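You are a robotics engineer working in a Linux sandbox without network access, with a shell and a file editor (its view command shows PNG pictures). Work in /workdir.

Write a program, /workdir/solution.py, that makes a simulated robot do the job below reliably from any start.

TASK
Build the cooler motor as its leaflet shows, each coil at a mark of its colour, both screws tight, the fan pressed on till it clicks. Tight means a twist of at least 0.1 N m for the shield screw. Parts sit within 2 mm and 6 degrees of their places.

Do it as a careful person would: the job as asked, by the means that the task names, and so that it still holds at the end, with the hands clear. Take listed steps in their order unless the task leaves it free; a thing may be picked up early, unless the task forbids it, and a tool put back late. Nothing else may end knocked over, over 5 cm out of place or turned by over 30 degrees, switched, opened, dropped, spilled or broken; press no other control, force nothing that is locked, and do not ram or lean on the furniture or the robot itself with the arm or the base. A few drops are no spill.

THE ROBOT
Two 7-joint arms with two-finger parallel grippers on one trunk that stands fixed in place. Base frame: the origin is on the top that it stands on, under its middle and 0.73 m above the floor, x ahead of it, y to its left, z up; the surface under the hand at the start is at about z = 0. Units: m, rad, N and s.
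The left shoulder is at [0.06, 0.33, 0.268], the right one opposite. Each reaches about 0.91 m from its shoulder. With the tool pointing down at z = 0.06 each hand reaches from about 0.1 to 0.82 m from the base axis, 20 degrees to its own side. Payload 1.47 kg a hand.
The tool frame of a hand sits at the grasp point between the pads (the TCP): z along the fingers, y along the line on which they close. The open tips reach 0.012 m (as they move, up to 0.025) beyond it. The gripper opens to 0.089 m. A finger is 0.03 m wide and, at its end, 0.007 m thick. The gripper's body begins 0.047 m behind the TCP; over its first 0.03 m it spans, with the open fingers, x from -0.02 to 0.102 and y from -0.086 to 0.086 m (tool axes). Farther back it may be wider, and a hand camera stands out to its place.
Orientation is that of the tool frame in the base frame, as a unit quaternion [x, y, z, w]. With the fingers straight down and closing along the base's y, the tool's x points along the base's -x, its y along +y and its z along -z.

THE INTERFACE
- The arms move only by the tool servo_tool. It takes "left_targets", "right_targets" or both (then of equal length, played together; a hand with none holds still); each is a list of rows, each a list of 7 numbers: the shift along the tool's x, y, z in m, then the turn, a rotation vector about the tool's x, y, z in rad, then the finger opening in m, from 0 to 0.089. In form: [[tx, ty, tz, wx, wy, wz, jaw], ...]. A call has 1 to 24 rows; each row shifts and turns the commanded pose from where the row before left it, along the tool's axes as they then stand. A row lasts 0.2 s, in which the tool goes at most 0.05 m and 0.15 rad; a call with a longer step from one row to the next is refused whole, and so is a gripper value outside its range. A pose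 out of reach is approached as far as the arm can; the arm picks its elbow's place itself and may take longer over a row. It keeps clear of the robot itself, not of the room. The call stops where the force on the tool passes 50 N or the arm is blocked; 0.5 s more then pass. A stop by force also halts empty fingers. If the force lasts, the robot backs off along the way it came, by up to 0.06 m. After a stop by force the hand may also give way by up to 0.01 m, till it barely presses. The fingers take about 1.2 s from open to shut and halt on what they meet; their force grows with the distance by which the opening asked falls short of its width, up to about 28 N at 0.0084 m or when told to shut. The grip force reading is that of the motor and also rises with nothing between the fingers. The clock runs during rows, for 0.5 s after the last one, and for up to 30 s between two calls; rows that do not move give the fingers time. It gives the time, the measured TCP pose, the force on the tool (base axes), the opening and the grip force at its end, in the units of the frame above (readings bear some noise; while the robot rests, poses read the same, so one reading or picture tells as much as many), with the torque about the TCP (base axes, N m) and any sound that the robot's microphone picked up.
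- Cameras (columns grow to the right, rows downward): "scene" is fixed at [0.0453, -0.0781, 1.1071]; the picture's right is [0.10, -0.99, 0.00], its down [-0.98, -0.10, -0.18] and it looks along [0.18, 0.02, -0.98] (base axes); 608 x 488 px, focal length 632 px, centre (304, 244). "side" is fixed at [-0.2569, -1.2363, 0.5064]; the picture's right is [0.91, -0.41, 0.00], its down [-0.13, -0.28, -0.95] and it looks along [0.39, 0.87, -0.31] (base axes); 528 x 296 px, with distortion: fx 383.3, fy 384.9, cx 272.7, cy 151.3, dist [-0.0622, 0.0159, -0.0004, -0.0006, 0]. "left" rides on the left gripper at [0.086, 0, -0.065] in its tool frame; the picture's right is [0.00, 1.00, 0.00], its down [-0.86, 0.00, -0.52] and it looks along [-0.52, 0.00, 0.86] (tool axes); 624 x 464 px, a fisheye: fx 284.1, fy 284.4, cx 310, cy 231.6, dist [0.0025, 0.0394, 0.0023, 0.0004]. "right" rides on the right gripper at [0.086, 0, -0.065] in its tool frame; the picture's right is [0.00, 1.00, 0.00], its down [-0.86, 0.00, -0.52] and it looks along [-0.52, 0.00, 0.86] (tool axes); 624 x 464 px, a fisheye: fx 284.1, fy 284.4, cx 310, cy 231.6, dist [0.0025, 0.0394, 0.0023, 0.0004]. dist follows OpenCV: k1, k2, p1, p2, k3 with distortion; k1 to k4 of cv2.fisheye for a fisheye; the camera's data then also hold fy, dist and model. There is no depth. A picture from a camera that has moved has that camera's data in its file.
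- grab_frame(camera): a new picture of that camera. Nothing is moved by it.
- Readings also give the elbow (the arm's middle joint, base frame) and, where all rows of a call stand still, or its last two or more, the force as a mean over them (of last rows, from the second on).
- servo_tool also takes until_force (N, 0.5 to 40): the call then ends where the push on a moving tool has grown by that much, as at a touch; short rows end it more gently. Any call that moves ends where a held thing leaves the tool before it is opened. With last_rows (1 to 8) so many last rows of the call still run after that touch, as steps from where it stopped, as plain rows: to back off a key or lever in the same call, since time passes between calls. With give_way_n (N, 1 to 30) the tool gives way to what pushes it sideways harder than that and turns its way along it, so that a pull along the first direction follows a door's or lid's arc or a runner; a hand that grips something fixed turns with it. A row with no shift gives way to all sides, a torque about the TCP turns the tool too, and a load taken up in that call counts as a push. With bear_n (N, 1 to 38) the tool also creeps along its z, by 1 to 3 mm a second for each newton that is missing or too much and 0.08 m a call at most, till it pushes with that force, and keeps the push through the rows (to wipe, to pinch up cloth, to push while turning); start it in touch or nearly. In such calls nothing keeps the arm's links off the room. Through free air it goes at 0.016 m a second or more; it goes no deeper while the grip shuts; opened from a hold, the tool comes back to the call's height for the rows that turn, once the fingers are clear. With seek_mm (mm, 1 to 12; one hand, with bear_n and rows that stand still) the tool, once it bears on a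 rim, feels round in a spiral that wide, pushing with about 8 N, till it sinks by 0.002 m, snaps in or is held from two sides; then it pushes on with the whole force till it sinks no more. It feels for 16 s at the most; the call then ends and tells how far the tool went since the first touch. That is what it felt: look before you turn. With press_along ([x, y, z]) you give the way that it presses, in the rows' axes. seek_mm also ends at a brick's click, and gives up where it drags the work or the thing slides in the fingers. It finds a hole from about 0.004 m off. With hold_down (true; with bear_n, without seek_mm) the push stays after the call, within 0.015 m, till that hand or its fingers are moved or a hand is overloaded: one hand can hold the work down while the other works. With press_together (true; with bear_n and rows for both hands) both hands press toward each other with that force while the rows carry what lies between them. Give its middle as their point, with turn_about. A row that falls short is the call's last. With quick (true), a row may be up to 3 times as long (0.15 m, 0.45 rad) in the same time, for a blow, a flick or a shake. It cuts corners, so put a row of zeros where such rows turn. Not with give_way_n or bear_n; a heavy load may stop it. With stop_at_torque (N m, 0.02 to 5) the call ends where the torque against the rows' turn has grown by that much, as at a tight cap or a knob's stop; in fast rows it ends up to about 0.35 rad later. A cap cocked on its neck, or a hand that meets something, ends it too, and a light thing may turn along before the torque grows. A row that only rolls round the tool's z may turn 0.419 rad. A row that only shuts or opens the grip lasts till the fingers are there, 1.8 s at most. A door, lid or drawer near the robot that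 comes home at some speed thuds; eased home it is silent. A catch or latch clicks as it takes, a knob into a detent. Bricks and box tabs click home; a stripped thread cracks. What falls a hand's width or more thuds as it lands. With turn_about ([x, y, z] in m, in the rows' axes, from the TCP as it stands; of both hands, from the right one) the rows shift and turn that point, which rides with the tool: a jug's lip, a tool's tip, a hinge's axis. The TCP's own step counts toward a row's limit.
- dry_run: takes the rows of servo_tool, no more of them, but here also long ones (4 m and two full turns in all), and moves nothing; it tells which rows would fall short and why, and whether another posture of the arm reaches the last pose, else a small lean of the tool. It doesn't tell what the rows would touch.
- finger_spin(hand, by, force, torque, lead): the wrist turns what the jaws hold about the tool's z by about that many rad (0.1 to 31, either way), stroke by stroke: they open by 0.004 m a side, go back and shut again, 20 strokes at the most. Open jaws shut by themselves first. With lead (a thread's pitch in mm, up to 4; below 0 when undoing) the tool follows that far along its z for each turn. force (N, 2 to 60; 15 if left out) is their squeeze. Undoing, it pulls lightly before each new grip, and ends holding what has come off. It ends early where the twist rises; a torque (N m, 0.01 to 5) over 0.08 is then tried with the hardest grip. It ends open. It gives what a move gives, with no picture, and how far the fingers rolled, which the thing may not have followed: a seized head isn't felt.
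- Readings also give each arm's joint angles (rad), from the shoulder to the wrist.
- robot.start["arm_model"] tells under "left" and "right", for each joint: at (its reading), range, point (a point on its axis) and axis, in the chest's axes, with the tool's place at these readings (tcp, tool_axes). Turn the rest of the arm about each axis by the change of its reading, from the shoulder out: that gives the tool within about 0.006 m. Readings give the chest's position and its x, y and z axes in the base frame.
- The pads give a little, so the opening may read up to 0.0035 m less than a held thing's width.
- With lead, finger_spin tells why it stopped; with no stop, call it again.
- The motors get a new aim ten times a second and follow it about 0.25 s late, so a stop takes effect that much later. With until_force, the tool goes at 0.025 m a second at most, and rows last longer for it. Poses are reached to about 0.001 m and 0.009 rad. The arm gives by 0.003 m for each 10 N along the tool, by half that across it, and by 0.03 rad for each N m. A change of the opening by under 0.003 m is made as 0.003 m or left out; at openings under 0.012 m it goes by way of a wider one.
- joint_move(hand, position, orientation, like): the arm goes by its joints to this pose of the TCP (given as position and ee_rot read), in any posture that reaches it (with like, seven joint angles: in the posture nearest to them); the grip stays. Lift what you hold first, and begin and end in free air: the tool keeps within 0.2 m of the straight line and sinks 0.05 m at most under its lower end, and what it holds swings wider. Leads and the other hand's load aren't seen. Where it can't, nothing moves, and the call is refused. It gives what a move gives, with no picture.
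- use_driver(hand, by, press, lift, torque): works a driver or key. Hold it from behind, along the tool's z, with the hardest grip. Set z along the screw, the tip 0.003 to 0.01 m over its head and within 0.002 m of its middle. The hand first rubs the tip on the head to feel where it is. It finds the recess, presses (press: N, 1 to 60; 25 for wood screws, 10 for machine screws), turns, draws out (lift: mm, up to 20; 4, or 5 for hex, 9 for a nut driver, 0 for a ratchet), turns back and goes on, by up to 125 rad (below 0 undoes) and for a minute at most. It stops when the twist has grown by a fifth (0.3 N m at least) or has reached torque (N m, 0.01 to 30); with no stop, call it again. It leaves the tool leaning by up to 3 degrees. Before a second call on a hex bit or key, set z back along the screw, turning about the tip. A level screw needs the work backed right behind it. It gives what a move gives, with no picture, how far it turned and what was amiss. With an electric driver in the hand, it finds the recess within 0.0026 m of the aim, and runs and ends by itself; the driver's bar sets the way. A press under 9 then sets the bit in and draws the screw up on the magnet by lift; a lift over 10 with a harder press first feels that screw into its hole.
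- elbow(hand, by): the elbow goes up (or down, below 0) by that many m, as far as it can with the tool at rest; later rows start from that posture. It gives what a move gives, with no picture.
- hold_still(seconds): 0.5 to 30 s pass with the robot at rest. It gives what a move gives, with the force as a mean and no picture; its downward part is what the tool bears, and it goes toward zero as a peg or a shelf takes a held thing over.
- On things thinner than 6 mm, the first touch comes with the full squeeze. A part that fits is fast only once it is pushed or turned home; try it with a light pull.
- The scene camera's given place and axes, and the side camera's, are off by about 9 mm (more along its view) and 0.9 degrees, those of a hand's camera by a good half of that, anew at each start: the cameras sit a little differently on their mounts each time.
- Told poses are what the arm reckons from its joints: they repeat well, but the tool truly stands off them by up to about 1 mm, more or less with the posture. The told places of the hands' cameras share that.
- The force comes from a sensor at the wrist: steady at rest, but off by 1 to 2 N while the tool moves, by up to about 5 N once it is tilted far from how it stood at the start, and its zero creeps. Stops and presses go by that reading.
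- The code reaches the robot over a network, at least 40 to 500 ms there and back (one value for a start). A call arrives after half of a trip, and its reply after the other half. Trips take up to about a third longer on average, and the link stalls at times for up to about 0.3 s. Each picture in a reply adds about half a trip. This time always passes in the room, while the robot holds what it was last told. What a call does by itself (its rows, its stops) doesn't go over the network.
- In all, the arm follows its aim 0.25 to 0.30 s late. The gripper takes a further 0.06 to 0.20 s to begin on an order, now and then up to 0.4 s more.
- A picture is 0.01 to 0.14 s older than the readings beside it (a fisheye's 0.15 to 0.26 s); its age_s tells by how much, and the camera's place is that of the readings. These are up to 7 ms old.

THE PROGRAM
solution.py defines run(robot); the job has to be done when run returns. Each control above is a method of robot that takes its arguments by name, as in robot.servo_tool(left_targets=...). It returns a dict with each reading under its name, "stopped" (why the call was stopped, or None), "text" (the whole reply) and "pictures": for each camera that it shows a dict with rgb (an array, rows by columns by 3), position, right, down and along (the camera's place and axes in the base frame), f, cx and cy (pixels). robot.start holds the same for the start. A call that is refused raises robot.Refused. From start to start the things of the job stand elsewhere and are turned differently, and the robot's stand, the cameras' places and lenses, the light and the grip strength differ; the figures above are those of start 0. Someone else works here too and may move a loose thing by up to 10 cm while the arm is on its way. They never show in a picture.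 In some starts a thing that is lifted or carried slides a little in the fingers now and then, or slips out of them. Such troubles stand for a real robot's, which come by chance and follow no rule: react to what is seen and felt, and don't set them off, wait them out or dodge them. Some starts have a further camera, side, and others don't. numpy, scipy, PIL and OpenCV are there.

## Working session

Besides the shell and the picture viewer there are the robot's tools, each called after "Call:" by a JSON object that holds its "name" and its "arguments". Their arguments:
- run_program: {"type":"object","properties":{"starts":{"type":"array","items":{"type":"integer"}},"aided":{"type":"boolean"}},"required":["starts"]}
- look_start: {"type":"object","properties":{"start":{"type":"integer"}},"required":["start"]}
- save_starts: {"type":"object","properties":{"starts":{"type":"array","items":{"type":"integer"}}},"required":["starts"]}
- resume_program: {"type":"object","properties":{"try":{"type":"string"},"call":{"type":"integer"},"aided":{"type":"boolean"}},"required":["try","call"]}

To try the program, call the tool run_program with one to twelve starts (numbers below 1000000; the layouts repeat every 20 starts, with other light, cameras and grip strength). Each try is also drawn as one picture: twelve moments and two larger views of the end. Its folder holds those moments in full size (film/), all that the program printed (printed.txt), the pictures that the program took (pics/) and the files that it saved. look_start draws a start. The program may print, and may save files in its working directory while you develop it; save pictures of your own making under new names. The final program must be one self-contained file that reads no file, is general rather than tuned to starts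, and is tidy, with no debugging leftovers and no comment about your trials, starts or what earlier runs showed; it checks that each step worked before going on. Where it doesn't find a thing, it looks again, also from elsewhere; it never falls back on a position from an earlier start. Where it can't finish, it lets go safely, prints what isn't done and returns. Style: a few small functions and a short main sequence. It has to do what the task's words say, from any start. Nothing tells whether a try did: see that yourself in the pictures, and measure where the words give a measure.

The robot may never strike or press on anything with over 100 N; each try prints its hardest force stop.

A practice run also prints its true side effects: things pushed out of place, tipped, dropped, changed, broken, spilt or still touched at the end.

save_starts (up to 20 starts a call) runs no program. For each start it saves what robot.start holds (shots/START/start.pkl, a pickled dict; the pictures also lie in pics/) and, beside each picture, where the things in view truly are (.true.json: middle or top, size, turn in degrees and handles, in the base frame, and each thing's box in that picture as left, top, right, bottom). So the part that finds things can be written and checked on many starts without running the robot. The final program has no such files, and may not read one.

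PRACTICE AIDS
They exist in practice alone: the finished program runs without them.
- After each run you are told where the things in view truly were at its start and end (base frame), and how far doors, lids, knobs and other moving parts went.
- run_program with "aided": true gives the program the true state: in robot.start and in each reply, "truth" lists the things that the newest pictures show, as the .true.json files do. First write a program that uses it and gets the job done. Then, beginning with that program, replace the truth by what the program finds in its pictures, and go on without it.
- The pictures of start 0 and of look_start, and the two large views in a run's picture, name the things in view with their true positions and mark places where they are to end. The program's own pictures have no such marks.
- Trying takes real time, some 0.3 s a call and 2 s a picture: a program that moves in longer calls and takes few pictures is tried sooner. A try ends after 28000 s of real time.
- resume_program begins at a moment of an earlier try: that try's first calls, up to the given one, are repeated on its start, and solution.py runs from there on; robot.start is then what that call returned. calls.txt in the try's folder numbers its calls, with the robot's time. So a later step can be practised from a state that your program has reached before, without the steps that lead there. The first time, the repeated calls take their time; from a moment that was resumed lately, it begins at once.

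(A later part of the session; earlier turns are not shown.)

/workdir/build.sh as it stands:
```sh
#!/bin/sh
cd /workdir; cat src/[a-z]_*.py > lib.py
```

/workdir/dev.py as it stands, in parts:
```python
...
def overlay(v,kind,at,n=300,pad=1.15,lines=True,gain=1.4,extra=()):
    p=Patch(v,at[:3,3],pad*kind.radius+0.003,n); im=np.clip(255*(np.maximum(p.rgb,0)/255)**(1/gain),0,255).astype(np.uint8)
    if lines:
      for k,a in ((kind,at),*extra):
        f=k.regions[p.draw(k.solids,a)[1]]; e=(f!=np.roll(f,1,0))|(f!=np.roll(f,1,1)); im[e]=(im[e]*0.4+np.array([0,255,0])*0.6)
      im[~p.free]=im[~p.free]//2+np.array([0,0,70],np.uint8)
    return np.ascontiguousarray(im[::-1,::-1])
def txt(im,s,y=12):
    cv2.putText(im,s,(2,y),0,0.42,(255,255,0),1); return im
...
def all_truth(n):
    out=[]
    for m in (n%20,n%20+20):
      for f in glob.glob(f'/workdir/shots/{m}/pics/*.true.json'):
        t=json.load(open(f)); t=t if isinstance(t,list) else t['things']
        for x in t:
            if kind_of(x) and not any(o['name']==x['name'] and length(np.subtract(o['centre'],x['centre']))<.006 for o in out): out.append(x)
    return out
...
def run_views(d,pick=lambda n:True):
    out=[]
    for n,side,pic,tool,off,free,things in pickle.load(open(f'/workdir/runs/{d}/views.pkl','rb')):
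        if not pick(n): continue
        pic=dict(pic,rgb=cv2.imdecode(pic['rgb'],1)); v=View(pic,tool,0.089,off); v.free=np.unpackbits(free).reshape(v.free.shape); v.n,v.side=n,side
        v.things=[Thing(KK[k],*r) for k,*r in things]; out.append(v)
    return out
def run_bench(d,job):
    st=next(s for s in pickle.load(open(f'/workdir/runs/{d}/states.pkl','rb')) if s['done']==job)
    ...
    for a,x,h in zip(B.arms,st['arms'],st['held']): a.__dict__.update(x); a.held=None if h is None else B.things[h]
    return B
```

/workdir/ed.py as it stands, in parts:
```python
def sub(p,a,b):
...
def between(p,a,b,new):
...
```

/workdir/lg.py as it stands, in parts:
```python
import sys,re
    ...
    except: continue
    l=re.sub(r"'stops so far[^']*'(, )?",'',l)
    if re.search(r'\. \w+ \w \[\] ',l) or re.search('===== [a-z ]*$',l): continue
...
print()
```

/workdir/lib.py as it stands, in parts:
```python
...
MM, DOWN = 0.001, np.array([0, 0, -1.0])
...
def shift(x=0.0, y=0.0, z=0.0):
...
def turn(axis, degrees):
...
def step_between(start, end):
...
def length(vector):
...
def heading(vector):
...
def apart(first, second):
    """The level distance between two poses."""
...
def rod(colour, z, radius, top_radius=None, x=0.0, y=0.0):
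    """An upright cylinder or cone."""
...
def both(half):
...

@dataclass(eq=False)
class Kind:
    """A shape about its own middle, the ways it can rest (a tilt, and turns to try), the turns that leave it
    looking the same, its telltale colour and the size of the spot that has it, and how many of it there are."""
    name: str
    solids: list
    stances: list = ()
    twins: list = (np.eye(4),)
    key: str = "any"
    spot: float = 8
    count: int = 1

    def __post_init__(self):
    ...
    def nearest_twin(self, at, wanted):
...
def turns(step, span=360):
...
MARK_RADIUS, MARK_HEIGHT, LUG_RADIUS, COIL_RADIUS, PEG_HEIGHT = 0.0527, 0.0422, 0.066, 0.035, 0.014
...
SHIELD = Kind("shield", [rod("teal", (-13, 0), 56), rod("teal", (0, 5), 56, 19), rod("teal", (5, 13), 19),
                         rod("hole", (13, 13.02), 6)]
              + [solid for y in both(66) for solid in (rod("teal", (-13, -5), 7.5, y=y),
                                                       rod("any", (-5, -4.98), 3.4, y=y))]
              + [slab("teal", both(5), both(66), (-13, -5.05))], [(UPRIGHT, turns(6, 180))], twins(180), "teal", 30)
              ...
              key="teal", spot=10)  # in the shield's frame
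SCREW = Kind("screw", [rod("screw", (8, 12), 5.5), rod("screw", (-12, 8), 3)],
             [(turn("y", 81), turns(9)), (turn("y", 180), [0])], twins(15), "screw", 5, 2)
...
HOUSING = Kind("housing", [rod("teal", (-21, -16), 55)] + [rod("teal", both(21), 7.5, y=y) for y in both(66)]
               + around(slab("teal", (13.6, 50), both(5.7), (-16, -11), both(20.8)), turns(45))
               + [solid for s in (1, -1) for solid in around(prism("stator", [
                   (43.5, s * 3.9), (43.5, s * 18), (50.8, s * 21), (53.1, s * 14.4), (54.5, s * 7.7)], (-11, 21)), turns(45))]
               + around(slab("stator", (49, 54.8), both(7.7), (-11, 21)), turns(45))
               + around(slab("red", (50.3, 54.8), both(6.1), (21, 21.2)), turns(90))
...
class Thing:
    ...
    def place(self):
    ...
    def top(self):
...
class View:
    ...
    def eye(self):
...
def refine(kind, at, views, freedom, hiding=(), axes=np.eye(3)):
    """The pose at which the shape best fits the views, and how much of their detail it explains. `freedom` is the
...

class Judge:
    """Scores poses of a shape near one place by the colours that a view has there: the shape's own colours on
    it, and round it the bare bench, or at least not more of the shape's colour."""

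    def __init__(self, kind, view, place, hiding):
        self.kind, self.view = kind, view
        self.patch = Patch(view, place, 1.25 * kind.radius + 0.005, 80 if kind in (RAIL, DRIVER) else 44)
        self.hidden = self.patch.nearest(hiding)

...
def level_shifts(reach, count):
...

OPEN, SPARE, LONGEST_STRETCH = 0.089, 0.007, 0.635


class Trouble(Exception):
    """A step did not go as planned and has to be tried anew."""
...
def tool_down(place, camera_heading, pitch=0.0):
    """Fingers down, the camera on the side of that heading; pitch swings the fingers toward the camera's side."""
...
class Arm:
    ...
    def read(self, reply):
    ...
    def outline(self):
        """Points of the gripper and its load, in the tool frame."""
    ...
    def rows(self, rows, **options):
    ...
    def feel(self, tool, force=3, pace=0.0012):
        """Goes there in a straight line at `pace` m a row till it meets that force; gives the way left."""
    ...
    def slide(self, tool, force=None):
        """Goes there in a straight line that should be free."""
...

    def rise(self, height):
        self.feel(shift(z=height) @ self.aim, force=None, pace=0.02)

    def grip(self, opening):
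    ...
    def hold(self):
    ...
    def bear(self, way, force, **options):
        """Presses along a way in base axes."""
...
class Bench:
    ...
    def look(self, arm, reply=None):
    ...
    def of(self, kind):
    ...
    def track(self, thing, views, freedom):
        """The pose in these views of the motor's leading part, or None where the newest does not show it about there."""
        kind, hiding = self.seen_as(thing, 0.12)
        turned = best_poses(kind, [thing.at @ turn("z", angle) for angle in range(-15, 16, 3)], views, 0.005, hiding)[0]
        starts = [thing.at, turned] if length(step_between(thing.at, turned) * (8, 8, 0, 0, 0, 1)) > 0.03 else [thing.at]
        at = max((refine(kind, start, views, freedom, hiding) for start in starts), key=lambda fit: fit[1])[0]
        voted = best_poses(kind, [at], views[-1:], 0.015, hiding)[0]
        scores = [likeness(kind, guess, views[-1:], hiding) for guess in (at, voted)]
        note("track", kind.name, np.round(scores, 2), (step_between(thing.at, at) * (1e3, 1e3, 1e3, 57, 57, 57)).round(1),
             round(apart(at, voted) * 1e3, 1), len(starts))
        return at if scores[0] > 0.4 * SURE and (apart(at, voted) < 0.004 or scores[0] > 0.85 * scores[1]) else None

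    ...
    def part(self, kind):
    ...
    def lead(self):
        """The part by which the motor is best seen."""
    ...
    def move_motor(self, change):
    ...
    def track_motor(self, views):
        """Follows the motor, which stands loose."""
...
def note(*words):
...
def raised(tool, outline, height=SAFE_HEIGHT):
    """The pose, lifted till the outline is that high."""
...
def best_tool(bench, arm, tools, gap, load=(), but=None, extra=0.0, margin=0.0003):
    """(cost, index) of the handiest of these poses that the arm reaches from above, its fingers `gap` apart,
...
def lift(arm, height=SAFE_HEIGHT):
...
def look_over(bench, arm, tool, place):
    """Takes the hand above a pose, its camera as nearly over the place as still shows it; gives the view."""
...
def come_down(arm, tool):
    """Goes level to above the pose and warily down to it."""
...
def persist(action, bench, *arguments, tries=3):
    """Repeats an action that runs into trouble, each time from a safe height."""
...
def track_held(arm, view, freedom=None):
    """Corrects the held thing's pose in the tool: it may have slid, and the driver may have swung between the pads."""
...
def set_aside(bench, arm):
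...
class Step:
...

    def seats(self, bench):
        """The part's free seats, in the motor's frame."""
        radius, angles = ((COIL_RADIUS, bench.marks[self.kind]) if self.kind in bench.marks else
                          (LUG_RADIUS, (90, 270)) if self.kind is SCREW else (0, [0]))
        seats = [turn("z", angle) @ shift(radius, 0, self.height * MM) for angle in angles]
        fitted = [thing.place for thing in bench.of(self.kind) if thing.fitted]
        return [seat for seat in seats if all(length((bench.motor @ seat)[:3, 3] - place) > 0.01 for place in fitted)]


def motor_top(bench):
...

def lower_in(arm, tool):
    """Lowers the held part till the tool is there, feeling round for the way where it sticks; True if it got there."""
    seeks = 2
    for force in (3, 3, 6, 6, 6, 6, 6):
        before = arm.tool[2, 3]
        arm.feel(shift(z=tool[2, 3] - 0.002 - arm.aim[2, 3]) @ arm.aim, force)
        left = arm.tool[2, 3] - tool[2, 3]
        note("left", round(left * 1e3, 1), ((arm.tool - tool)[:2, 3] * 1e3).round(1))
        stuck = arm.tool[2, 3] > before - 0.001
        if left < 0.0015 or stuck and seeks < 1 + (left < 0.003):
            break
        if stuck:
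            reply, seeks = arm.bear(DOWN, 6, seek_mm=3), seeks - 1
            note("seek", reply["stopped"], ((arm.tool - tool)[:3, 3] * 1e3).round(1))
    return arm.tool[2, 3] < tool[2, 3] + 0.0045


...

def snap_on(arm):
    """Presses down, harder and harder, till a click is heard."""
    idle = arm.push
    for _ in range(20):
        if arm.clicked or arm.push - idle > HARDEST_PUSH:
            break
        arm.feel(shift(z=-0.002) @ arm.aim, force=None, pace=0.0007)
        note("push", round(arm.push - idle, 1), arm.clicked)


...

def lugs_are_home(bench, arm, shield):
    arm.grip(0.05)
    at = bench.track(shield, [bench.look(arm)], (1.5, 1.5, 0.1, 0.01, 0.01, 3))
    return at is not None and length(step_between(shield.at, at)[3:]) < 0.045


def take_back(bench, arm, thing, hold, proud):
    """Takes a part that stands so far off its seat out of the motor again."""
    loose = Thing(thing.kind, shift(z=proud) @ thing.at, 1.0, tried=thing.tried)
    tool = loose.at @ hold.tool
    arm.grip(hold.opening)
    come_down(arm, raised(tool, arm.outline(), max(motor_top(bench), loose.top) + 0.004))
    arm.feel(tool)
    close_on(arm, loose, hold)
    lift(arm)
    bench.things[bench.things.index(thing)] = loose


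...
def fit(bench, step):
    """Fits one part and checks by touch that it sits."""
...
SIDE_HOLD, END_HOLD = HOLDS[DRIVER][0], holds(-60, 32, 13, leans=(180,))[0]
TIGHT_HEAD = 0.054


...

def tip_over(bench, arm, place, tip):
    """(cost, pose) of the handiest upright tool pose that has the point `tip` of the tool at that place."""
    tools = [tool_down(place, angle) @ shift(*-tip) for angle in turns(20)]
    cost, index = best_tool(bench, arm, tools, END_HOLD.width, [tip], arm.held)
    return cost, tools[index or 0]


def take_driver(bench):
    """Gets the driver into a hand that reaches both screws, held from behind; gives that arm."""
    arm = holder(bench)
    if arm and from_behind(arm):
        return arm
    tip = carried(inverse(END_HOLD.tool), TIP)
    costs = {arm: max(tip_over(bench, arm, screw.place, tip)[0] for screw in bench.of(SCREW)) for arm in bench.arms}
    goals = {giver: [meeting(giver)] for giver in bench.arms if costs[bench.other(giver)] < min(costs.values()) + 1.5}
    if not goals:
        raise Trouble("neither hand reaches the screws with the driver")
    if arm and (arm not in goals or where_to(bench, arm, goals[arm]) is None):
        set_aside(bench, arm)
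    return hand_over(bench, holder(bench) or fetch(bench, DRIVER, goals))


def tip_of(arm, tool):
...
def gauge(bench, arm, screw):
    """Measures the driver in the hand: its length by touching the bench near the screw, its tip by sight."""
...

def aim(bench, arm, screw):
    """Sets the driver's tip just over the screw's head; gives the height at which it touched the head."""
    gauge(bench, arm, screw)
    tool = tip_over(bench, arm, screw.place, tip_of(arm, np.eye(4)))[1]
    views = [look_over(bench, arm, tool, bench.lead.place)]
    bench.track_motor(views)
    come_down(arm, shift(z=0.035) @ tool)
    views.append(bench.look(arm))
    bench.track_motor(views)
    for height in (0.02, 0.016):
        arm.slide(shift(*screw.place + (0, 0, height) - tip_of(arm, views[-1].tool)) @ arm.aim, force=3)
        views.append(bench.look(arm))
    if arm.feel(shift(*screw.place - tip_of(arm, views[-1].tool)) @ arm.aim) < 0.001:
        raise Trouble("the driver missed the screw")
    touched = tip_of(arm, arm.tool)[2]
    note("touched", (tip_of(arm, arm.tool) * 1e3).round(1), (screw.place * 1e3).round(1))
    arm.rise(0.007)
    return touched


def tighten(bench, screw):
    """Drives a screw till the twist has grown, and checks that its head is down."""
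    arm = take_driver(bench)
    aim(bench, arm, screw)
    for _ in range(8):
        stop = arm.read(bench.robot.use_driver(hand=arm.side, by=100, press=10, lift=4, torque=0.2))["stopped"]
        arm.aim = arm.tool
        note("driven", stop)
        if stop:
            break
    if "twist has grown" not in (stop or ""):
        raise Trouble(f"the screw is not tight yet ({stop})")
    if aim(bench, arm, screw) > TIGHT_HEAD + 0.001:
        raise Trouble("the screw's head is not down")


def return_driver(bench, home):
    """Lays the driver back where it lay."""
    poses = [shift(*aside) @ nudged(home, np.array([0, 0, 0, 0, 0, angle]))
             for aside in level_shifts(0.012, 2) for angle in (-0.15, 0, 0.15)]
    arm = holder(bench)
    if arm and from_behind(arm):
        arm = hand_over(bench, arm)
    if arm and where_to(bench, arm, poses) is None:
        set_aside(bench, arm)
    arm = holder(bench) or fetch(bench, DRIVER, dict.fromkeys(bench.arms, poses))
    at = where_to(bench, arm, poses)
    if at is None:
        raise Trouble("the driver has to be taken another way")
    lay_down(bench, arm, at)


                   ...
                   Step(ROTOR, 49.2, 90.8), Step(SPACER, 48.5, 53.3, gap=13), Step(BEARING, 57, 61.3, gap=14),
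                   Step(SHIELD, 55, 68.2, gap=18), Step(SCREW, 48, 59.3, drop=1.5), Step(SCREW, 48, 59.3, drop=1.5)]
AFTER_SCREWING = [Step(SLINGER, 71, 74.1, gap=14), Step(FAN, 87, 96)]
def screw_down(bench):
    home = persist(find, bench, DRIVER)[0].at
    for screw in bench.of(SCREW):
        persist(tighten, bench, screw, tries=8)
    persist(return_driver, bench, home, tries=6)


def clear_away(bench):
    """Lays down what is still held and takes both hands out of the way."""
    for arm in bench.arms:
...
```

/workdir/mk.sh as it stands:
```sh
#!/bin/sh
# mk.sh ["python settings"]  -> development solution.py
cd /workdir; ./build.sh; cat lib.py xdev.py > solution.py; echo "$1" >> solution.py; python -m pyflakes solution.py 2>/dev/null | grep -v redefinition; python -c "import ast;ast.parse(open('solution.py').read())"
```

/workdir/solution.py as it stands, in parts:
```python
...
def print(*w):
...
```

```bash
cd /workdir
cat > lint.py <<'E'
import ast,sys,builtins,symtable
src=open(sys.argv[1]).read(); top=symtable.symtable(src,'x','exec')
defined={s.get_name() for s in top.get_symbols() if s.is_assigned() or s.is_imported() or s.is_namespace()}|set(dir(builtins)); used=set()
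def walk(t):
    for s in t.get_symbols():
        if s.is_referenced() and (s.is_global() or t is top):
            used.add(s.get_name())
            if s.get_name() not in defined: print('undefined',s.get_name(),'in',t.get_name())
        if t.get_type()=='function' and s.is_local() and not s.is_referenced() and not s.get_name().startswith(('_','.')) and not any(s.get_name() in c.get_identifiers() for c in t.get_children()): print('unused local',s.get_name(),'in',t.get_name())
    for c in t.get_children(): walk(c)
walk(top)
print('unused:',sorted(defined-used-set(dir(builtins))-{'run'}))
attrs={n.attr for n in ast.walk(ast.parse(src)) if isinstance(n,ast.Attribute)}
print('unused methods:',[f.name for c in ast.parse(src).body if isinstance(c,ast.ClassDef) for f in c.body if isinstance(f,ast.FunctionDef) and f.name not in attrs and not f.name.startswith('__')])
E
sed -i 's#python -m pyflakes solution.py 2>/dev/null | grep -v redefinition#python lint.py lib.py#' mk.sh
cat ed.py; cat > p1.py <<'E'
from ed import *
sub('d_arm','''    def rise(self, height):''','''    def hop_down(self, enough, force=3):
        """Touches down here and round about, without dragging anything along, till the tool gets lower than
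        `enough`; True if it did, else it ends where it got lowest."""
        def touch(aside):
            self.feel(shift(*aside, self.tool[2, 3] + 0.003 - start[2, 3]) @ start, force=None, pace=0.004)
            self.feel(shift(z=enough - 0.003 - self.aim[2, 3]) @ self.aim, force)
            note("hop", (aside * 1e3).round(1), round((self.tool[2, 3] - enough) * 1e3, 1))
            return self.tool[2, 3]

        start, heights = self.aim, []
        for aside in HOPS:
            heights.append(touch(aside))
            if heights[-1] < enough:
                return True
        return touch(HOPS[np.argmin(heights)]) < enough

    def rise(self, height):''')
sub('d_arm','''OPEN, SPARE, LONGEST_STRETCH = 0.089, 0.007, 0.635
''','''OPEN, SPARE, LONGEST_STRETCH = 0.089, 0.007, 0.635
HOPS = [turn("z", angle)[:2, 0] * radius for radius, step in ((0.0012, 60), (0.0023, 36)) for angle in turns(step)]
''')
between('i_driving','def tip_over(','def take_driver(','''def tip_over(bench, arm, place, tip):
    """(cost, pose) of the upright tool with its point `tip` at that place, the wrist wound back for a stroke."""
    tool = tool_down(place, heading(place - arm.base) + np.degrees(STROKE) / 2) @ shift(*-tip)
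    return best_tool(bench, arm, [tool], END_HOLD.width, [tip], arm.held)[0], tool


''')
sub('i_driving','''TIGHT_HEAD = 0.054
''','''STROKE = 1.5 * np.pi  # three quarters of a turn, so that the bit meets the cross again
LOOSE_RECESS, TIGHT_RECESS = 0.0572, 0.0512  # the tip's height in the screw before and after
''')
between('i_driving','def aim(','def return_driver(','''def aim(bench, arm, screw):
    """Sets the driver's tip on the screw's head."""
    gauge(bench, arm, screw)
    tool = tip_over(bench, arm, screw.place, tip_of(arm, np.eye(4)))[1]
    views = [look_over(bench, arm, tool, bench.lead.place)]
    bench.track_motor(views)
    come_down(arm, shift(z=0.035) @ tool)
    views.append(bench.look(arm))
    bench.track_motor(views)
    for height in (0.02, 0.016):
        arm.slide(shift(*screw.place + (0, 0, height) - tip_of(arm, views[-1].tool)) @ arm.aim, force=3)
        views.append(bench.look(arm))
    if arm.feel(shift(*screw.place - tip_of(arm, views[-1].tool)) @ arm.aim) < 0.001:
        raise Trouble("the driver missed the screw")
    note("touched", (tip_of(arm, arm.tool) * 1e3).round(1), (screw.place * 1e3).round(1))


def find_recess(arm, level):
    """Feels round on the head if the tip stands well above the level that it should have in the recess."""
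    high, before = tip_of(arm, arm.tool)[2] - level, arm.aim
    if high > 0.0018:
        arm.hop_down(arm.tool[2, 3] - min(high - 0.0012, 0.0018))
        arm.grasp = shift(*(before - arm.aim)[:2, 3] @ arm.aim[:2, :3]) @ arm.grasp


def spin(arm, angle, calls=1, **options):
    """Turns the driver about its tip, the slower the more calls it may take; gives what stopped it."""
    for _ in range(calls):
        stop = arm.rows([(0, 0, 0, 0, 0, angle / calls / 24)] * 24, turn_about=tip_of(arm, np.eye(4)).tolist(), **options)["stopped"]
        if stop:
            break
    arm.aim = arm.tool
    return stop


def tighten(bench, screw):
    """Drives a screw stroke by stroke till its head is down and the twist has grown."""
    arm = take_driver(bench)
    aim(bench, arm, screw)
    level = TIGHT_RECESS if screw.tried else LOOSE_RECESS
    screw.tried += (arm.tool,)
    for _ in range(12):
        find_recess(arm, level)
        start, before = arm.aim, tip_of(arm, arm.tool)[2]
        stop = spin(arm, STROKE, 3 if before < TIGHT_RECESS + 0.0016 else 1, bear_n=10, stop_at_torque=0.2)
        level = tip_of(arm, arm.tool)[2]
        note("stroke", round(before * 1e3, 1), ((tip_of(arm, arm.tool) - screw.place * (1, 1, 0)) * 1e3).round(1), stop)
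        arm.rise(0.011)
        if stop and "torque" in stop and abs(level - TIGHT_RECESS) < 0.0015:
            return
        if stop or level < max(before - 0.0045, TIGHT_RECESS - 0.0015):
            break
        spin(arm, -STROKE)
        arm.aim = shift(z=arm.tool[2, 3] - start[2, 3]) @ start
        arm.feel(shift(z=level - before - 0.003) @ start)
    raise Trouble("the screw is not tight yet")


''')
sub('z_main','''    for screw in bench.of(SCREW):
        persist(tighten, bench, screw, tries=8)
    persist(return_driver, bench, home, tries=6)
''','''    try:
        for screw in bench.of(SCREW):
            screw.tried = ()
            persist(tighten, bench, screw, tries=8)
    finally:
        persist(return_driver, bench, home, tries=6)
''')
E
python p1.py && ./mk.sh
```

```text
def sub(p,a,b):
    p='src/'+p if not p.startswith('src') else p
    s=open(p).read(); assert a in s,(p,a[:60]); open(p,'w').write(s.replace(a,b,1))
def between(p,a,b,new):
    p='src/'+p; s=open(p).read(); i=s.index(a); j=s.index(b,i+1) if b else len(s); open(p,'w').write(s[:i]+new+s[j:])Traceback (most recent call last):
  File "/workdir/p1.py", line 2, in <module>
    sub('d_arm','''    def rise(self, height):''','''    def hop_down(self, enough, force=3):
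    ~~~^^^^^^^^^^^^^^^^^^^^^^^^^^^^^^^^^^^^^^^^^^^^^^^^^^^^^^^^^^^^^^^^^^^^^^^^^^^^^^^^^^^^^^
            """Touches down here and round about, without dragging anything along, till the tool gets lower than
            ^^^^^^^^^^^^^^^^^^^^^^^^^^^^^^^^^^^^^^^^^^^^^^^^^^^^^^^^^^^^^^^^^^^^^^^^^^^^^^^^^^^^^^^^^^^^^^^^^^^^
    ...<13 lines>...
    
    
        def rise(self, height):''')
        ^^^^^^^^^^^^^^^^^^^^^^^^^^^
  File "/workdir/ed.py", line 3, in sub
    s=open(p).read(); assert a in s,(p,a[:60]); open(p,'w').write(s.replace(a,b,1))
      ~~~~^^^
FileNotFoundError: [Errno 2] No such file or directory: 'src/d_arm'
```

```bash
cd /workdir; cat > ed.py <<'E'
def path(p): return 'src/'+p.removeprefix('src/').removesuffix('.py')+'.py'
def sub(p,a,b):
    p=path(p); s=open(p).read(); assert a in s,(p,a[:60]); open(p,'w').write(s.replace(a,b,1))
def between(p,a,b,new):
    p=path(p); s=open(p).read(); i=s.index(a); j=s.index(b,i+1) if b else len(s); open(p,'w').write(s[:i]+new+s[j:])
E
python p1.py; cat > p2.py <<'E'
from ed import *
sub('d_arm','for radius, step in ((0.0012, 60), (0.0023, 36))','for radius, step in ((0, 360), (0.0012, 60), (0.0023, 36))')
sub('b_things','SCREW = Kind(','''LUG = Kind("lug", [rod("teal", (-6, 2), 7.5), rod("hole", (2, 2.02), 3.5)])  # in the frame of a screw dropped into it
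SCREW = Kind(''')
between('h_fitting','@dataclass\nclass Step','    def seats','''@dataclass
class Step:
    """A part's place in the motor (mm): the height of its middle, the height at which fingertips `gap` apart rest on
    it, how far above its seat it is let go, and from how far above that it would drag along what it sticks on."""
    kind: Kind
    height: float
    felt: float
    gap: float = 0
    drop: float = 0.5
    drags: float = np.inf

''')
between('h_fitting','def lower_in(','def snap_on','''def lower_in(arm, tool, step):
    """Lowers the held part till the tool is there, feeling round for the way where it sticks; True if it got there."""
    searches = 2
    for force in (3, 3, 6, 6, 6, 6, 6):
        before = arm.tool[2, 3]
        arm.feel(shift(z=tool[2, 3] - 0.002 - arm.aim[2, 3]) @ arm.aim, force)
        left = arm.tool[2, 3] - tool[2, 3]
        note("left", round(left * 1e3, 1), ((arm.tool - tool)[:2, 3] * 1e3).round(1))
        stuck = arm.tool[2, 3] > before - 0.001
        if left < 0.0015 or stuck and searches < 1 + (left < 0.003):
            break
        searches -= stuck
        if stuck and left > step.drags * MM:
            arm.hop_down(arm.tool[2, 3] - 0.0025, force=3 if step.kind is SCREW else 6)
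        elif stuck:
            reply = arm.bear(DOWN, 6, seek_mm=3)
            note("seek", reply["stopped"], ((arm.tool - tool)[:3, 3] * 1e3).round(1))
    return arm.tool[2, 3] < tool[2, 3] + 0.0045


def sight_lug(bench, arm, seat):
    """Measures the hole for the held screw from just above it."""
    lug = bench.motor @ seat
    come_down(arm, shift(z=0.022) @ lug @ inverse(arm.grasp))
    view = bench.look(arm)
    track_held(arm, view)
    found = refine(LUG, lug, [view], (1.5, 1.5, 0.01, 0.01, 0.01, 0.01))[0]
    note("lug", ((found - lug)[:2, 3] * 1e3).round(1))
    bench.move_motor(shift(*(found - lug)[:2, 3]))


def insert(bench, arm, step, seat):
    """Brings the held part over its seat, lowers it in and lets go."""
    def tool():
        return shift(z=step.drop * MM) @ bench.motor @ seat @ inverse(arm.grasp)

    thing, views = arm.held, [look_over(bench, arm, tool(), bench.lead.place)]
    for gap in (0.012, 0.004):
        bench.track_motor(views)
        track_held(arm, views[-1])
        come_down(arm, raised(tool(), arm.outline(), motor_top(bench) + gap))
        views += [bench.look(arm)] if len(views) < 2 else []
    if step.kind is SCREW:
        sight_lug(bench, arm, seat)
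        come_down(arm, shift(z=0.016) @ tool())
    thing.tried += (tool(),)
    hold, arm.clicked, stuck = arm.hold(), False, False
    with suppress(Trouble):  # if the part slips out now, touch will tell whether it is in
        stuck = not lower_in(arm, tool(), step)
        if step.kind is SHIELD and not stuck:
            arm.feel(tool(), force=6)  # nothing but the screws will centre it
    if stuck:
        lift(arm)
        if len(thing.tried) % 2:
            set_aside(bench, arm)
        raise Trouble(f"the {thing.kind.name} would not go in")
    if 0.0015 < apart(arm.tool, tool()) and step.kind not in (SHIELD, SCREW):
        bench.move_motor(shift(*(arm.tool - tool())[:2, 3]))
    thing.at, thing.fitted, thing.score = bench.motor @ seat, True, 1.0
    bench.unchecked = arm, thing, hold
    arm.held = None
    arm.grip(hold.opening)


''')
between('h_fitting','def lugs_are_home','def take_back','''def lugs_are_home(bench, arm, shield):
    """Measures where the shield has come to rest; True if both its lugs are over those of the housing."""
    arm.grip(OPEN)
    views = [bench.look(arm), look_over(bench, arm, shift(z=0.05) @ arm.aim, shield.place)]
    fits = [refine(SHIELD, shield.at @ turn("z", angle), views, (2, 2, 1, 0.01, 0.01, 2)) for angle in range(-10, 11, 5)]
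    found = max(fits, key=lambda fit: fit[1])[0]
    shield.at = shift(z=shield.place[2] - found[2, 3]) @ found
    seat = SHIELD.nearest_twin(bench.part(HOUSING).at, shield.at)
    note("shield off by", (step_between(seat, shield.at) * (1e3, 1e3, 0, 0, 0, 57)).round(1))
    return max(apart(seat @ shift(y=y), shield.at @ shift(y=y)) for y in both(LUG_RADIUS)) < 0.003


''')
sub('z_main','''Step(SHIELD, 55, 68.2, gap=18), Step(SCREW, 48, 59.3, drop=1.5), Step(SCREW, 48, 59.3, drop=1.5)]''','''Step(SHIELD, 55, 68.2, gap=18, drags=0), *[Step(SCREW, 48, 59.3, drop=1.5, drags=8)] * 2]''')
E
python p2.py; ./mk.sh; cat > t72.py <<'E'
from dev import *
import re,sys
ims=[]
for d in '034_start40 034_start42 034_start53 034_start41 034_start57 034_start47 032_start9 032_start19 032_start11'.split():
    L=open(f'runs/{d}/log.txt').read(); ns=[int(n) for n in re.findall(r'(\d+) held screw',L)][1::2][:2]
    for v in run_views(d,lambda n:n in ns):
        sh=next(t for t in v.things if t.kind is SHIELD); lug=min((sh.at@shift(0,y,-.007) for y in both(.066)),key=lambda a:length(a[:3,3]-v.eye))
        f=[refine(LUG,shift(*a)@lug,[v],(1.5,1.5,.01,.01,.01,.01))[0] for a in ((0,0),(.001,.001))]
        print(d[4:],v.n,[((x-lug)[:2,3]*1e3).round(1).tolist() for x in f]); ims.append(txt(overlay(v,LUG,f[0],n=150),f'{d[-2:]} {v.n}'))
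ims+=[np.zeros_like(ims[0])]*(-len(ims)%8)
cv2.imwrite('v/a.jpg',np.vstack([np.hstack(ims[i:i+8]) for i in range(0,len(ims),8)])[...,::-1])
E
python t72.py
```

```text
unused local z in rod
unused local top_radius in rod
unused local x in rod
unused local y in rod
unused local z in slab
unused local z in prism
unused local half in gripper
unused local tip in gripper
unused local place in poses
unused local floor in poses
unused local tilt in poses
unused local solid in around
unused local flips in twins
undefined self in top
unused local hiding in refine
unused local size in refine
unused local softness in refine
unused local judges in ranked
unused local hiding in screw_near
unused local rims in leaflet_pose
unused local out in leaflet_pose
unused local reach in square
unused local kind in of
unused local place in near
unused local reach in near
unused local but in near
unused local rays in floors
unused local on_top in search
unused local gap in leeway
unused local way in gate
unused local aside in look_over
unused local place in viewpoints
unused local ahead in viewpoints
unused local hand in look_at
unused local xs in grid
unused local hand in calibrate
unused local at in errors
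unused local height in holds
unused local width in holds
unused local depth in holds
unused local cost in holds
unused local frame in holds
unused local spare in holds
unused local height in corner_holds
unused local width in corner_holds
unused local headings in corner_holds
unused local bench in free_poses
unused local points in free_poses
unused local radius in seats
unused local fitted in seats
unused local views in lugs_are_home
unused local costs in take_driver
unused local darkness in sight_tip
unused local home in return_driver
unused: ['_']
unused methods: []
start40 544 [[0.4, -0.3], [0.4, 0.3]]
start40 576 [[2.1, 0.8], [2.5, 1.2]]
start42 570 [[0.6, 0.7], [0.8, 1.0]]
start42 598 [[0.6, -1.8], [1.2, -1.0]]
start53 510 [[0.5, 0.6], [1.0, 1.1]]
start53 557 [[-1.2, 1.1], [-1.0, 1.7]]
start41 512 [[-1.4, 0.9], [-1.2, 0.9]]
start41 540 [[0.3, -0.6], [0.3, -0.6]]
start57 540 [[0.5, -1.8], [1.6, 2.5]]
start57 570 [[-0.5, -0.3], [-0.5, -0.2]]
start47 524 [[-0.5, 0.1], [-0.5, 0.1]]
start9 553 [[0.2, 0.2], [0.3, 0.2]]
start19 576 [[0.5, 0.2], [0.5, 0.2]]
start19 632 [[-0.1, 0.7], [0.2, 1.0]]
start11 527 [[0.8, 0.0], [1.1, 0.1]]
start11 569 [[-0.3, -0.2], [-0.0, -0.0]]
```

View /workdir/v/a.jpg

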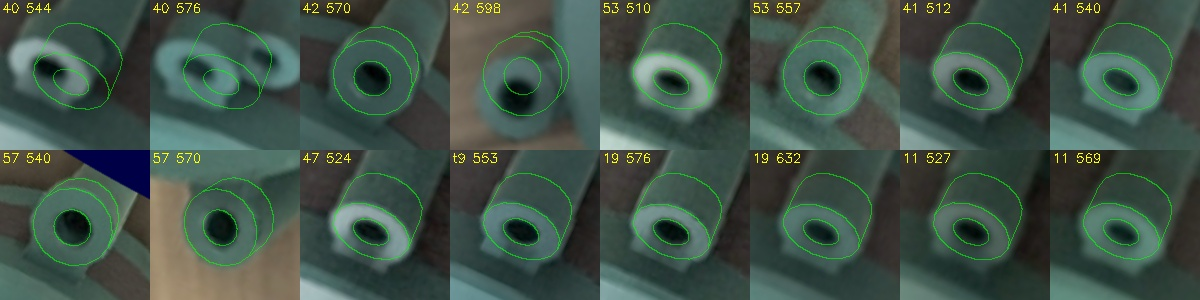

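```bash
cd /workdir; sed -i "/unused local/d; s/if s.get_name() not in defined:/if s.get_name() not in defined|{'self'}:/; s/-{'run'}/-{'run','_'}/" lint.py; cat > p3.py <<'E'
from ed import *
sub('c_vision','class Judge:','''def best_fit(kind, starts, views, freedom, hiding=()):
    """The best of the poses to which these starts lead."""
    return max((refine(kind, at, views, freedom, hiding) for at in starts), key=lambda fit: fit[1])[0]


class Judge:''')
sub('e_bench','at = max((refine(kind, start, views, freedom, hiding) for start in starts), key=lambda fit: fit[1])[0]','at = best_fit(kind, starts, views, freedom, hiding)')
sub('h_fitting','''    found = refine(LUG, lug, [view], (1.5, 1.5, 0.01, 0.01, 0.01, 0.01))[0]
''','''    found = best_fit(LUG, [shift(*aside) @ lug for aside in level_shifts(0.003, 5)], [view], (1.5, 1.5, 0.01, 0.01, 0.01, 0.01))
''')
sub('h_fitting','''    fits = [refine(SHIELD, shield.at @ turn("z", angle), views, (2, 2, 1, 0.01, 0.01, 2)) for angle in range(-10, 11, 5)]
    found = max(fits, key=lambda fit: fit[1])[0]
''','''    found = best_fit(SHIELD, [shield.at @ turn("z", angle) for angle in range(-10, 11, 5)], views, (2, 2, 1, 0.01, 0.01, 2))
''')
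E
python p3.py; ./mk.sh; sed -i 's/f=\[refine.*/f=[best_fit(LUG,[shift(*a)@lug for a in level_shifts(.003,5)],[v],(1.5,1.5,.01,.01,.01,.01))]/' t72.py; time python t72.py | tr '\n' ' '; echo; python lg.py 034_start47 530 660 'joint_move|track' | cut -c1-210 | awk 'NR<34'
```

```text
unused: []
unused methods: []
start40 544 [[-4.3, 0.7]] start40 576 [[-3.7, -0.4]] start42 570 [[0.7, 1.1]] start42 598 [[-3.0, 0.3]] start53 510 [[1.5, 0.8]] start53 557 [[-1.3, 1.7]] start41 512 [[-1.7, 0.9]] start41 540 [[0.3, -0.6]] start57 540 [[0.5, -1.9]] start57 570 [[-0.5, -0.3]] start47 524 [[-0.9, -0.1]] start9 553 [[0.0, 0.3]] start19 576 [[0.5, 0.2]] start19 632 [[-0.3, 0.8]] start11 527 [[1.2, 0.0]] start11 569 [[-0.9, -0.1]] 

530 . servo_tool r ['the right tool went since the first touch: [-0.0004, 0.0021, -0.0062]', 'row 8 (right hand): sank; '] [0. 0.4 0.8]
530 seek row 8 (right hand): sank;  [-0.8 2.4 -2.]
531 left -1.9 [-0.8 2.4]
537 . servo_tool r touch@12 [-0.1 -0.2 0.9]
537 proud 0.0
538 ===== job 16 t 1417.0 real 2801 cpu 260
539 move screw inf None
539 !! neither hand gets at the screw or its place; trying again
549 screw screw 17 [(0.462, -0.138, -0.17), (0.747, -0.347, 0.04), (0.768, -0.185, -0.02), (0.775, -0.284, -0.08), (0.746, -0.392, -0.04), (0.746, -0.413, -0.16), (0.768,
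549 move screw inf None
549 !! neither hand gets at the screw or its place; trying again
558 screw screw 14 [(0.463, -0.135, -0.18), (0.461, -0.318, -0.05), (0.748, -0.344, -0.01), (0.748, -0.363, 0.04), (0.771, -0.29, -0.09), (0.767, -0.184, 0.09), (0.586, -
558 move screw inf None
558 !! neither hand gets at the screw or its place; trying again
567 screw screw 17 [(0.46, -0.315, -0.08), (0.459, -0.135, -0.13), (0.748, -0.373, -0.01), (0.748, -0.337, 0.04), (0.747, -0.325, 0.05), (0.774, -0.198, -0.04), (0.747, -
567 screw other 22 [(0.417, -0.177, -0.05), (0.418, -0.275, 0.0), (0.417, -0.205, 0.02), (0.417, -0.212, 0.01), (0.417, -0.253, -0.01), (0.747, -0.307, -0.1), (0.747, -0.
586 . servo_tool r ['row 8 (right) 50 N ; the commanded pose is now the me'] [-0.2 0. 0.4]
601 . servo_tool r ['row 7 (right) 67 N ; the commanded pose is now the me'] [-0.6 -0.7 -0.1]
610 screw screw 24 [(0.454, -0.32, -0.04), (0.748, -0.362, 0.02), (0.748, -0.321, 0.0), (0.41, -0.014, -0.14), (0.739, -0.483, 0.1), (0.738, -0.439, 0.04), (0.739, -0.409
610 screw other 22 [(0.415, -0.175, 0.06), (0.415, -0.189, -0.07), (0.476, -0.289, 0.03), (0.739, -0.461, 0.07), (0.749, -0.308, 0.12), (0.739, -0.411, -0.08), (0.739, -0
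647 screw screw 15 [(0.587, -0.23, 0.17), (0.534, 0.206, 0.38), (0.534, 0.198, 0.36), (0.07, 0.048, 0.09), (0.419, -0.371, 0.08), (0.07, -0.008, 0.16), (0.174, 0.201, -0.
647 move screw inf None
647 !! neither hand gets at the screw or its place; trying again
656 screw screw 11 [(0.344, 0.064, 0.26), (0.378, 0.03, -0.3), (0.404, 0.016, -0.3), (0.534, 0.208, 0.33), (0.534, 0.194, 0.38), (0.38, 0.063, 0.11), (0.385, 0.1, 0.07), 
656 move screw inf None
656 !! neither hand gets at the screw or its place; trying again
real	0m49.269s
user	0m31.452s
sys	0m0.267s
```

View /workdir/v/a.jpg

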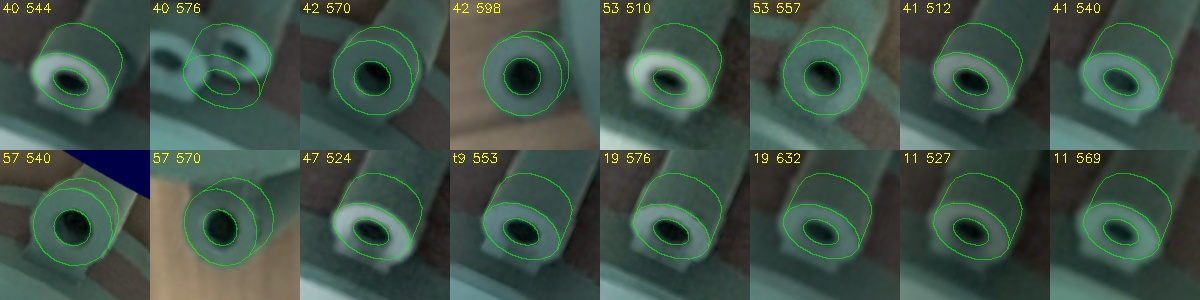

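```bash
cd /workdir; grep -hE "passed its limit|REFUSED|blocked" runs/034_start4[76]/log.txt runs/034_start57/log.txt | sed -E "s/'stops so far[^']*'//; s/ +/ /g" | cut -c1-200 | head -12; grep -c "passed its limit" runs/034_start47/log.txt; sed -n '580,603p' runs/034_start47/calls.txt | tr '\n' ';' | cut -c1-900; echo; python - <<'E'
from dev import *
for v in run_views('034_start47',lambda n:575<n<612): print(v.n,v.side,v.tool[:3,3].round(3),v.tool[:3,2].round(2),round(heading(v.tool[:3,0])))
B=run_bench('034_start47',16)
for t in B.things:
    if not t.fitted: print(t.kind.name,t.place.round(3),round(heading(t.at[:3,0])),round(t.at[2,2],2),round(t.score,2))
print([ (t['name'],t['centre'],t['yaw']) for t in all_truth(7) if 'leaf' in t['name'] or 'screw' in t['name']])
E
```

```text
 108 . servo_tool r ['stopped in row 10 (right hand): the force on the tool passed its limit at 50 N (the readings are from after the stop); the commanded pose is now the m'] [-0.1 0.4 1.1]
 572 . joint_move r ['stopped (right hand): the force on the tool passed its limit at 50 N (the readings are from after the stop); the commanded pose is now the measured on'] [-0.9 -0.4 0.4]
 575 . joint_move r ['stopped (right hand): the force on the tool passed its limit at 50 N (the readings are from after the stop); the commanded pose is now the measured on'] [-2.8 -0.3 0.3]
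 577 . joint_move r ['stopped (right hand): the force on the tool passed its limit at 50 N (the readings are from after the stop); the commanded pose is now the measured on'] [-2.1 -0.7 -0.5]
 579 . joint_move r ['stopped (right hand): the force on the tool passed its limit at 50 N (the readings are from after the stop); the commanded pose is now the measured on'] [-2. -0.6 -0.4]
 582 . joint_move r ['stopped (right hand): the force on the tool passed its limit at 50 N (the readings are from after the stop); the commanded pose is now the measured on'] [-3.5 -0.1 -0.7]
 584 . joint_move r ['stopped (right hand): the force on the tool passed its limit at 50 N (the readings are from after the stop); the commanded pose is now the measured on'] [-2.6 0.4 2.8]
 586 . servo_tool r ['stopped in row 8 (right hand): the force on the tool passed its limit at 50 N (the readings are from after the stop); the commanded pose is now the me'] [-0.2 0. 0.4]
 587 . joint_move r ['stopped (right hand): the force on the tool passed its limit at 56 N (the readings are from after the stop); the commanded pose is now the measured on'] [-21.1 -1. 2. ]
 588 . joint_move r ['stopped (right hand): the force on the tool passed its limit at 50 N (the readings are from after the stop); the commanded pose is now the measured on'] [-1.8 -0.5 -0.5]
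 590 . joint_move r ['stopped (right hand): the force on the tool passed its limit at 50 N (the readings are from after the stop); the commanded pose is now the measured on'] [-0.8 -0.2 0.1]
 592 . joint_move r ['stopped (right hand): the force on the tool passed its limit at 55 N (the readings are from after the stop); the commanded pose is now the measured on'] [-3.4 -1.1 2.6]
50
580 1596.7 s joint_move;581 1598.6 s joint_move;582 1600.3 s joint_move;583 1602.5 s joint_move;584 1604.6 s joint_move;585 1606.5 s joint_move;586 1609.2 s servo_tool;587 1611.3 s joint_move;588 1613.1 s joint_move;589 1615.0 s joint_move;590 1616.8 s joint_move;591 1618.7 s joint_move;592 1620.7 s joint_move;593 1623.6 s servo_tool;594 1625.8 s joint_move;595 1627.3 s joint_move;596 1628.9 s joint_move;597 1630.7 s joint_move;598 1632.7 s joint_move;599 1634.8 s joint_move;600 1636.9 s joint_move;601 1639.3 s servo_tool;602 1641.1 s joint_move;603 1642.8 s joint_move;

604 right [ 0.578 -0.244  0.145] [ 0.19  0.33 -0.93] 60
606 right [ 0.454 -0.238  0.145] [-0.33  0.18 -0.93] 150
608 right [ 0.426 -0.091  0.145] [ 0.32  0.19 -0.93] 30
610 right [ 0.534 -0.113  0.139] [ 0.56  0.32 -0.77] 30
leaflet [0.632 0.007 0.132] -1 1.0 0.83
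block [ 0.444 -0.229  0.007] 0 1.0 0.81
driver [ 0.375 -0.304  0.013] -72 -0.06 0.58
fan [0.447 0.336 0.01 ] 0 1.0 0.74
rail [ 0.24  -0.236  0.004] 0 1.0 0.66
slinger [ 0.169 -0.054  0.003] -3 1.0 0.57
screw [ 0.586 -0.229  0.005] 162 0.16 0.52
[('shield screw', [0.587, -0.228, 0.004], -80.0)]
```

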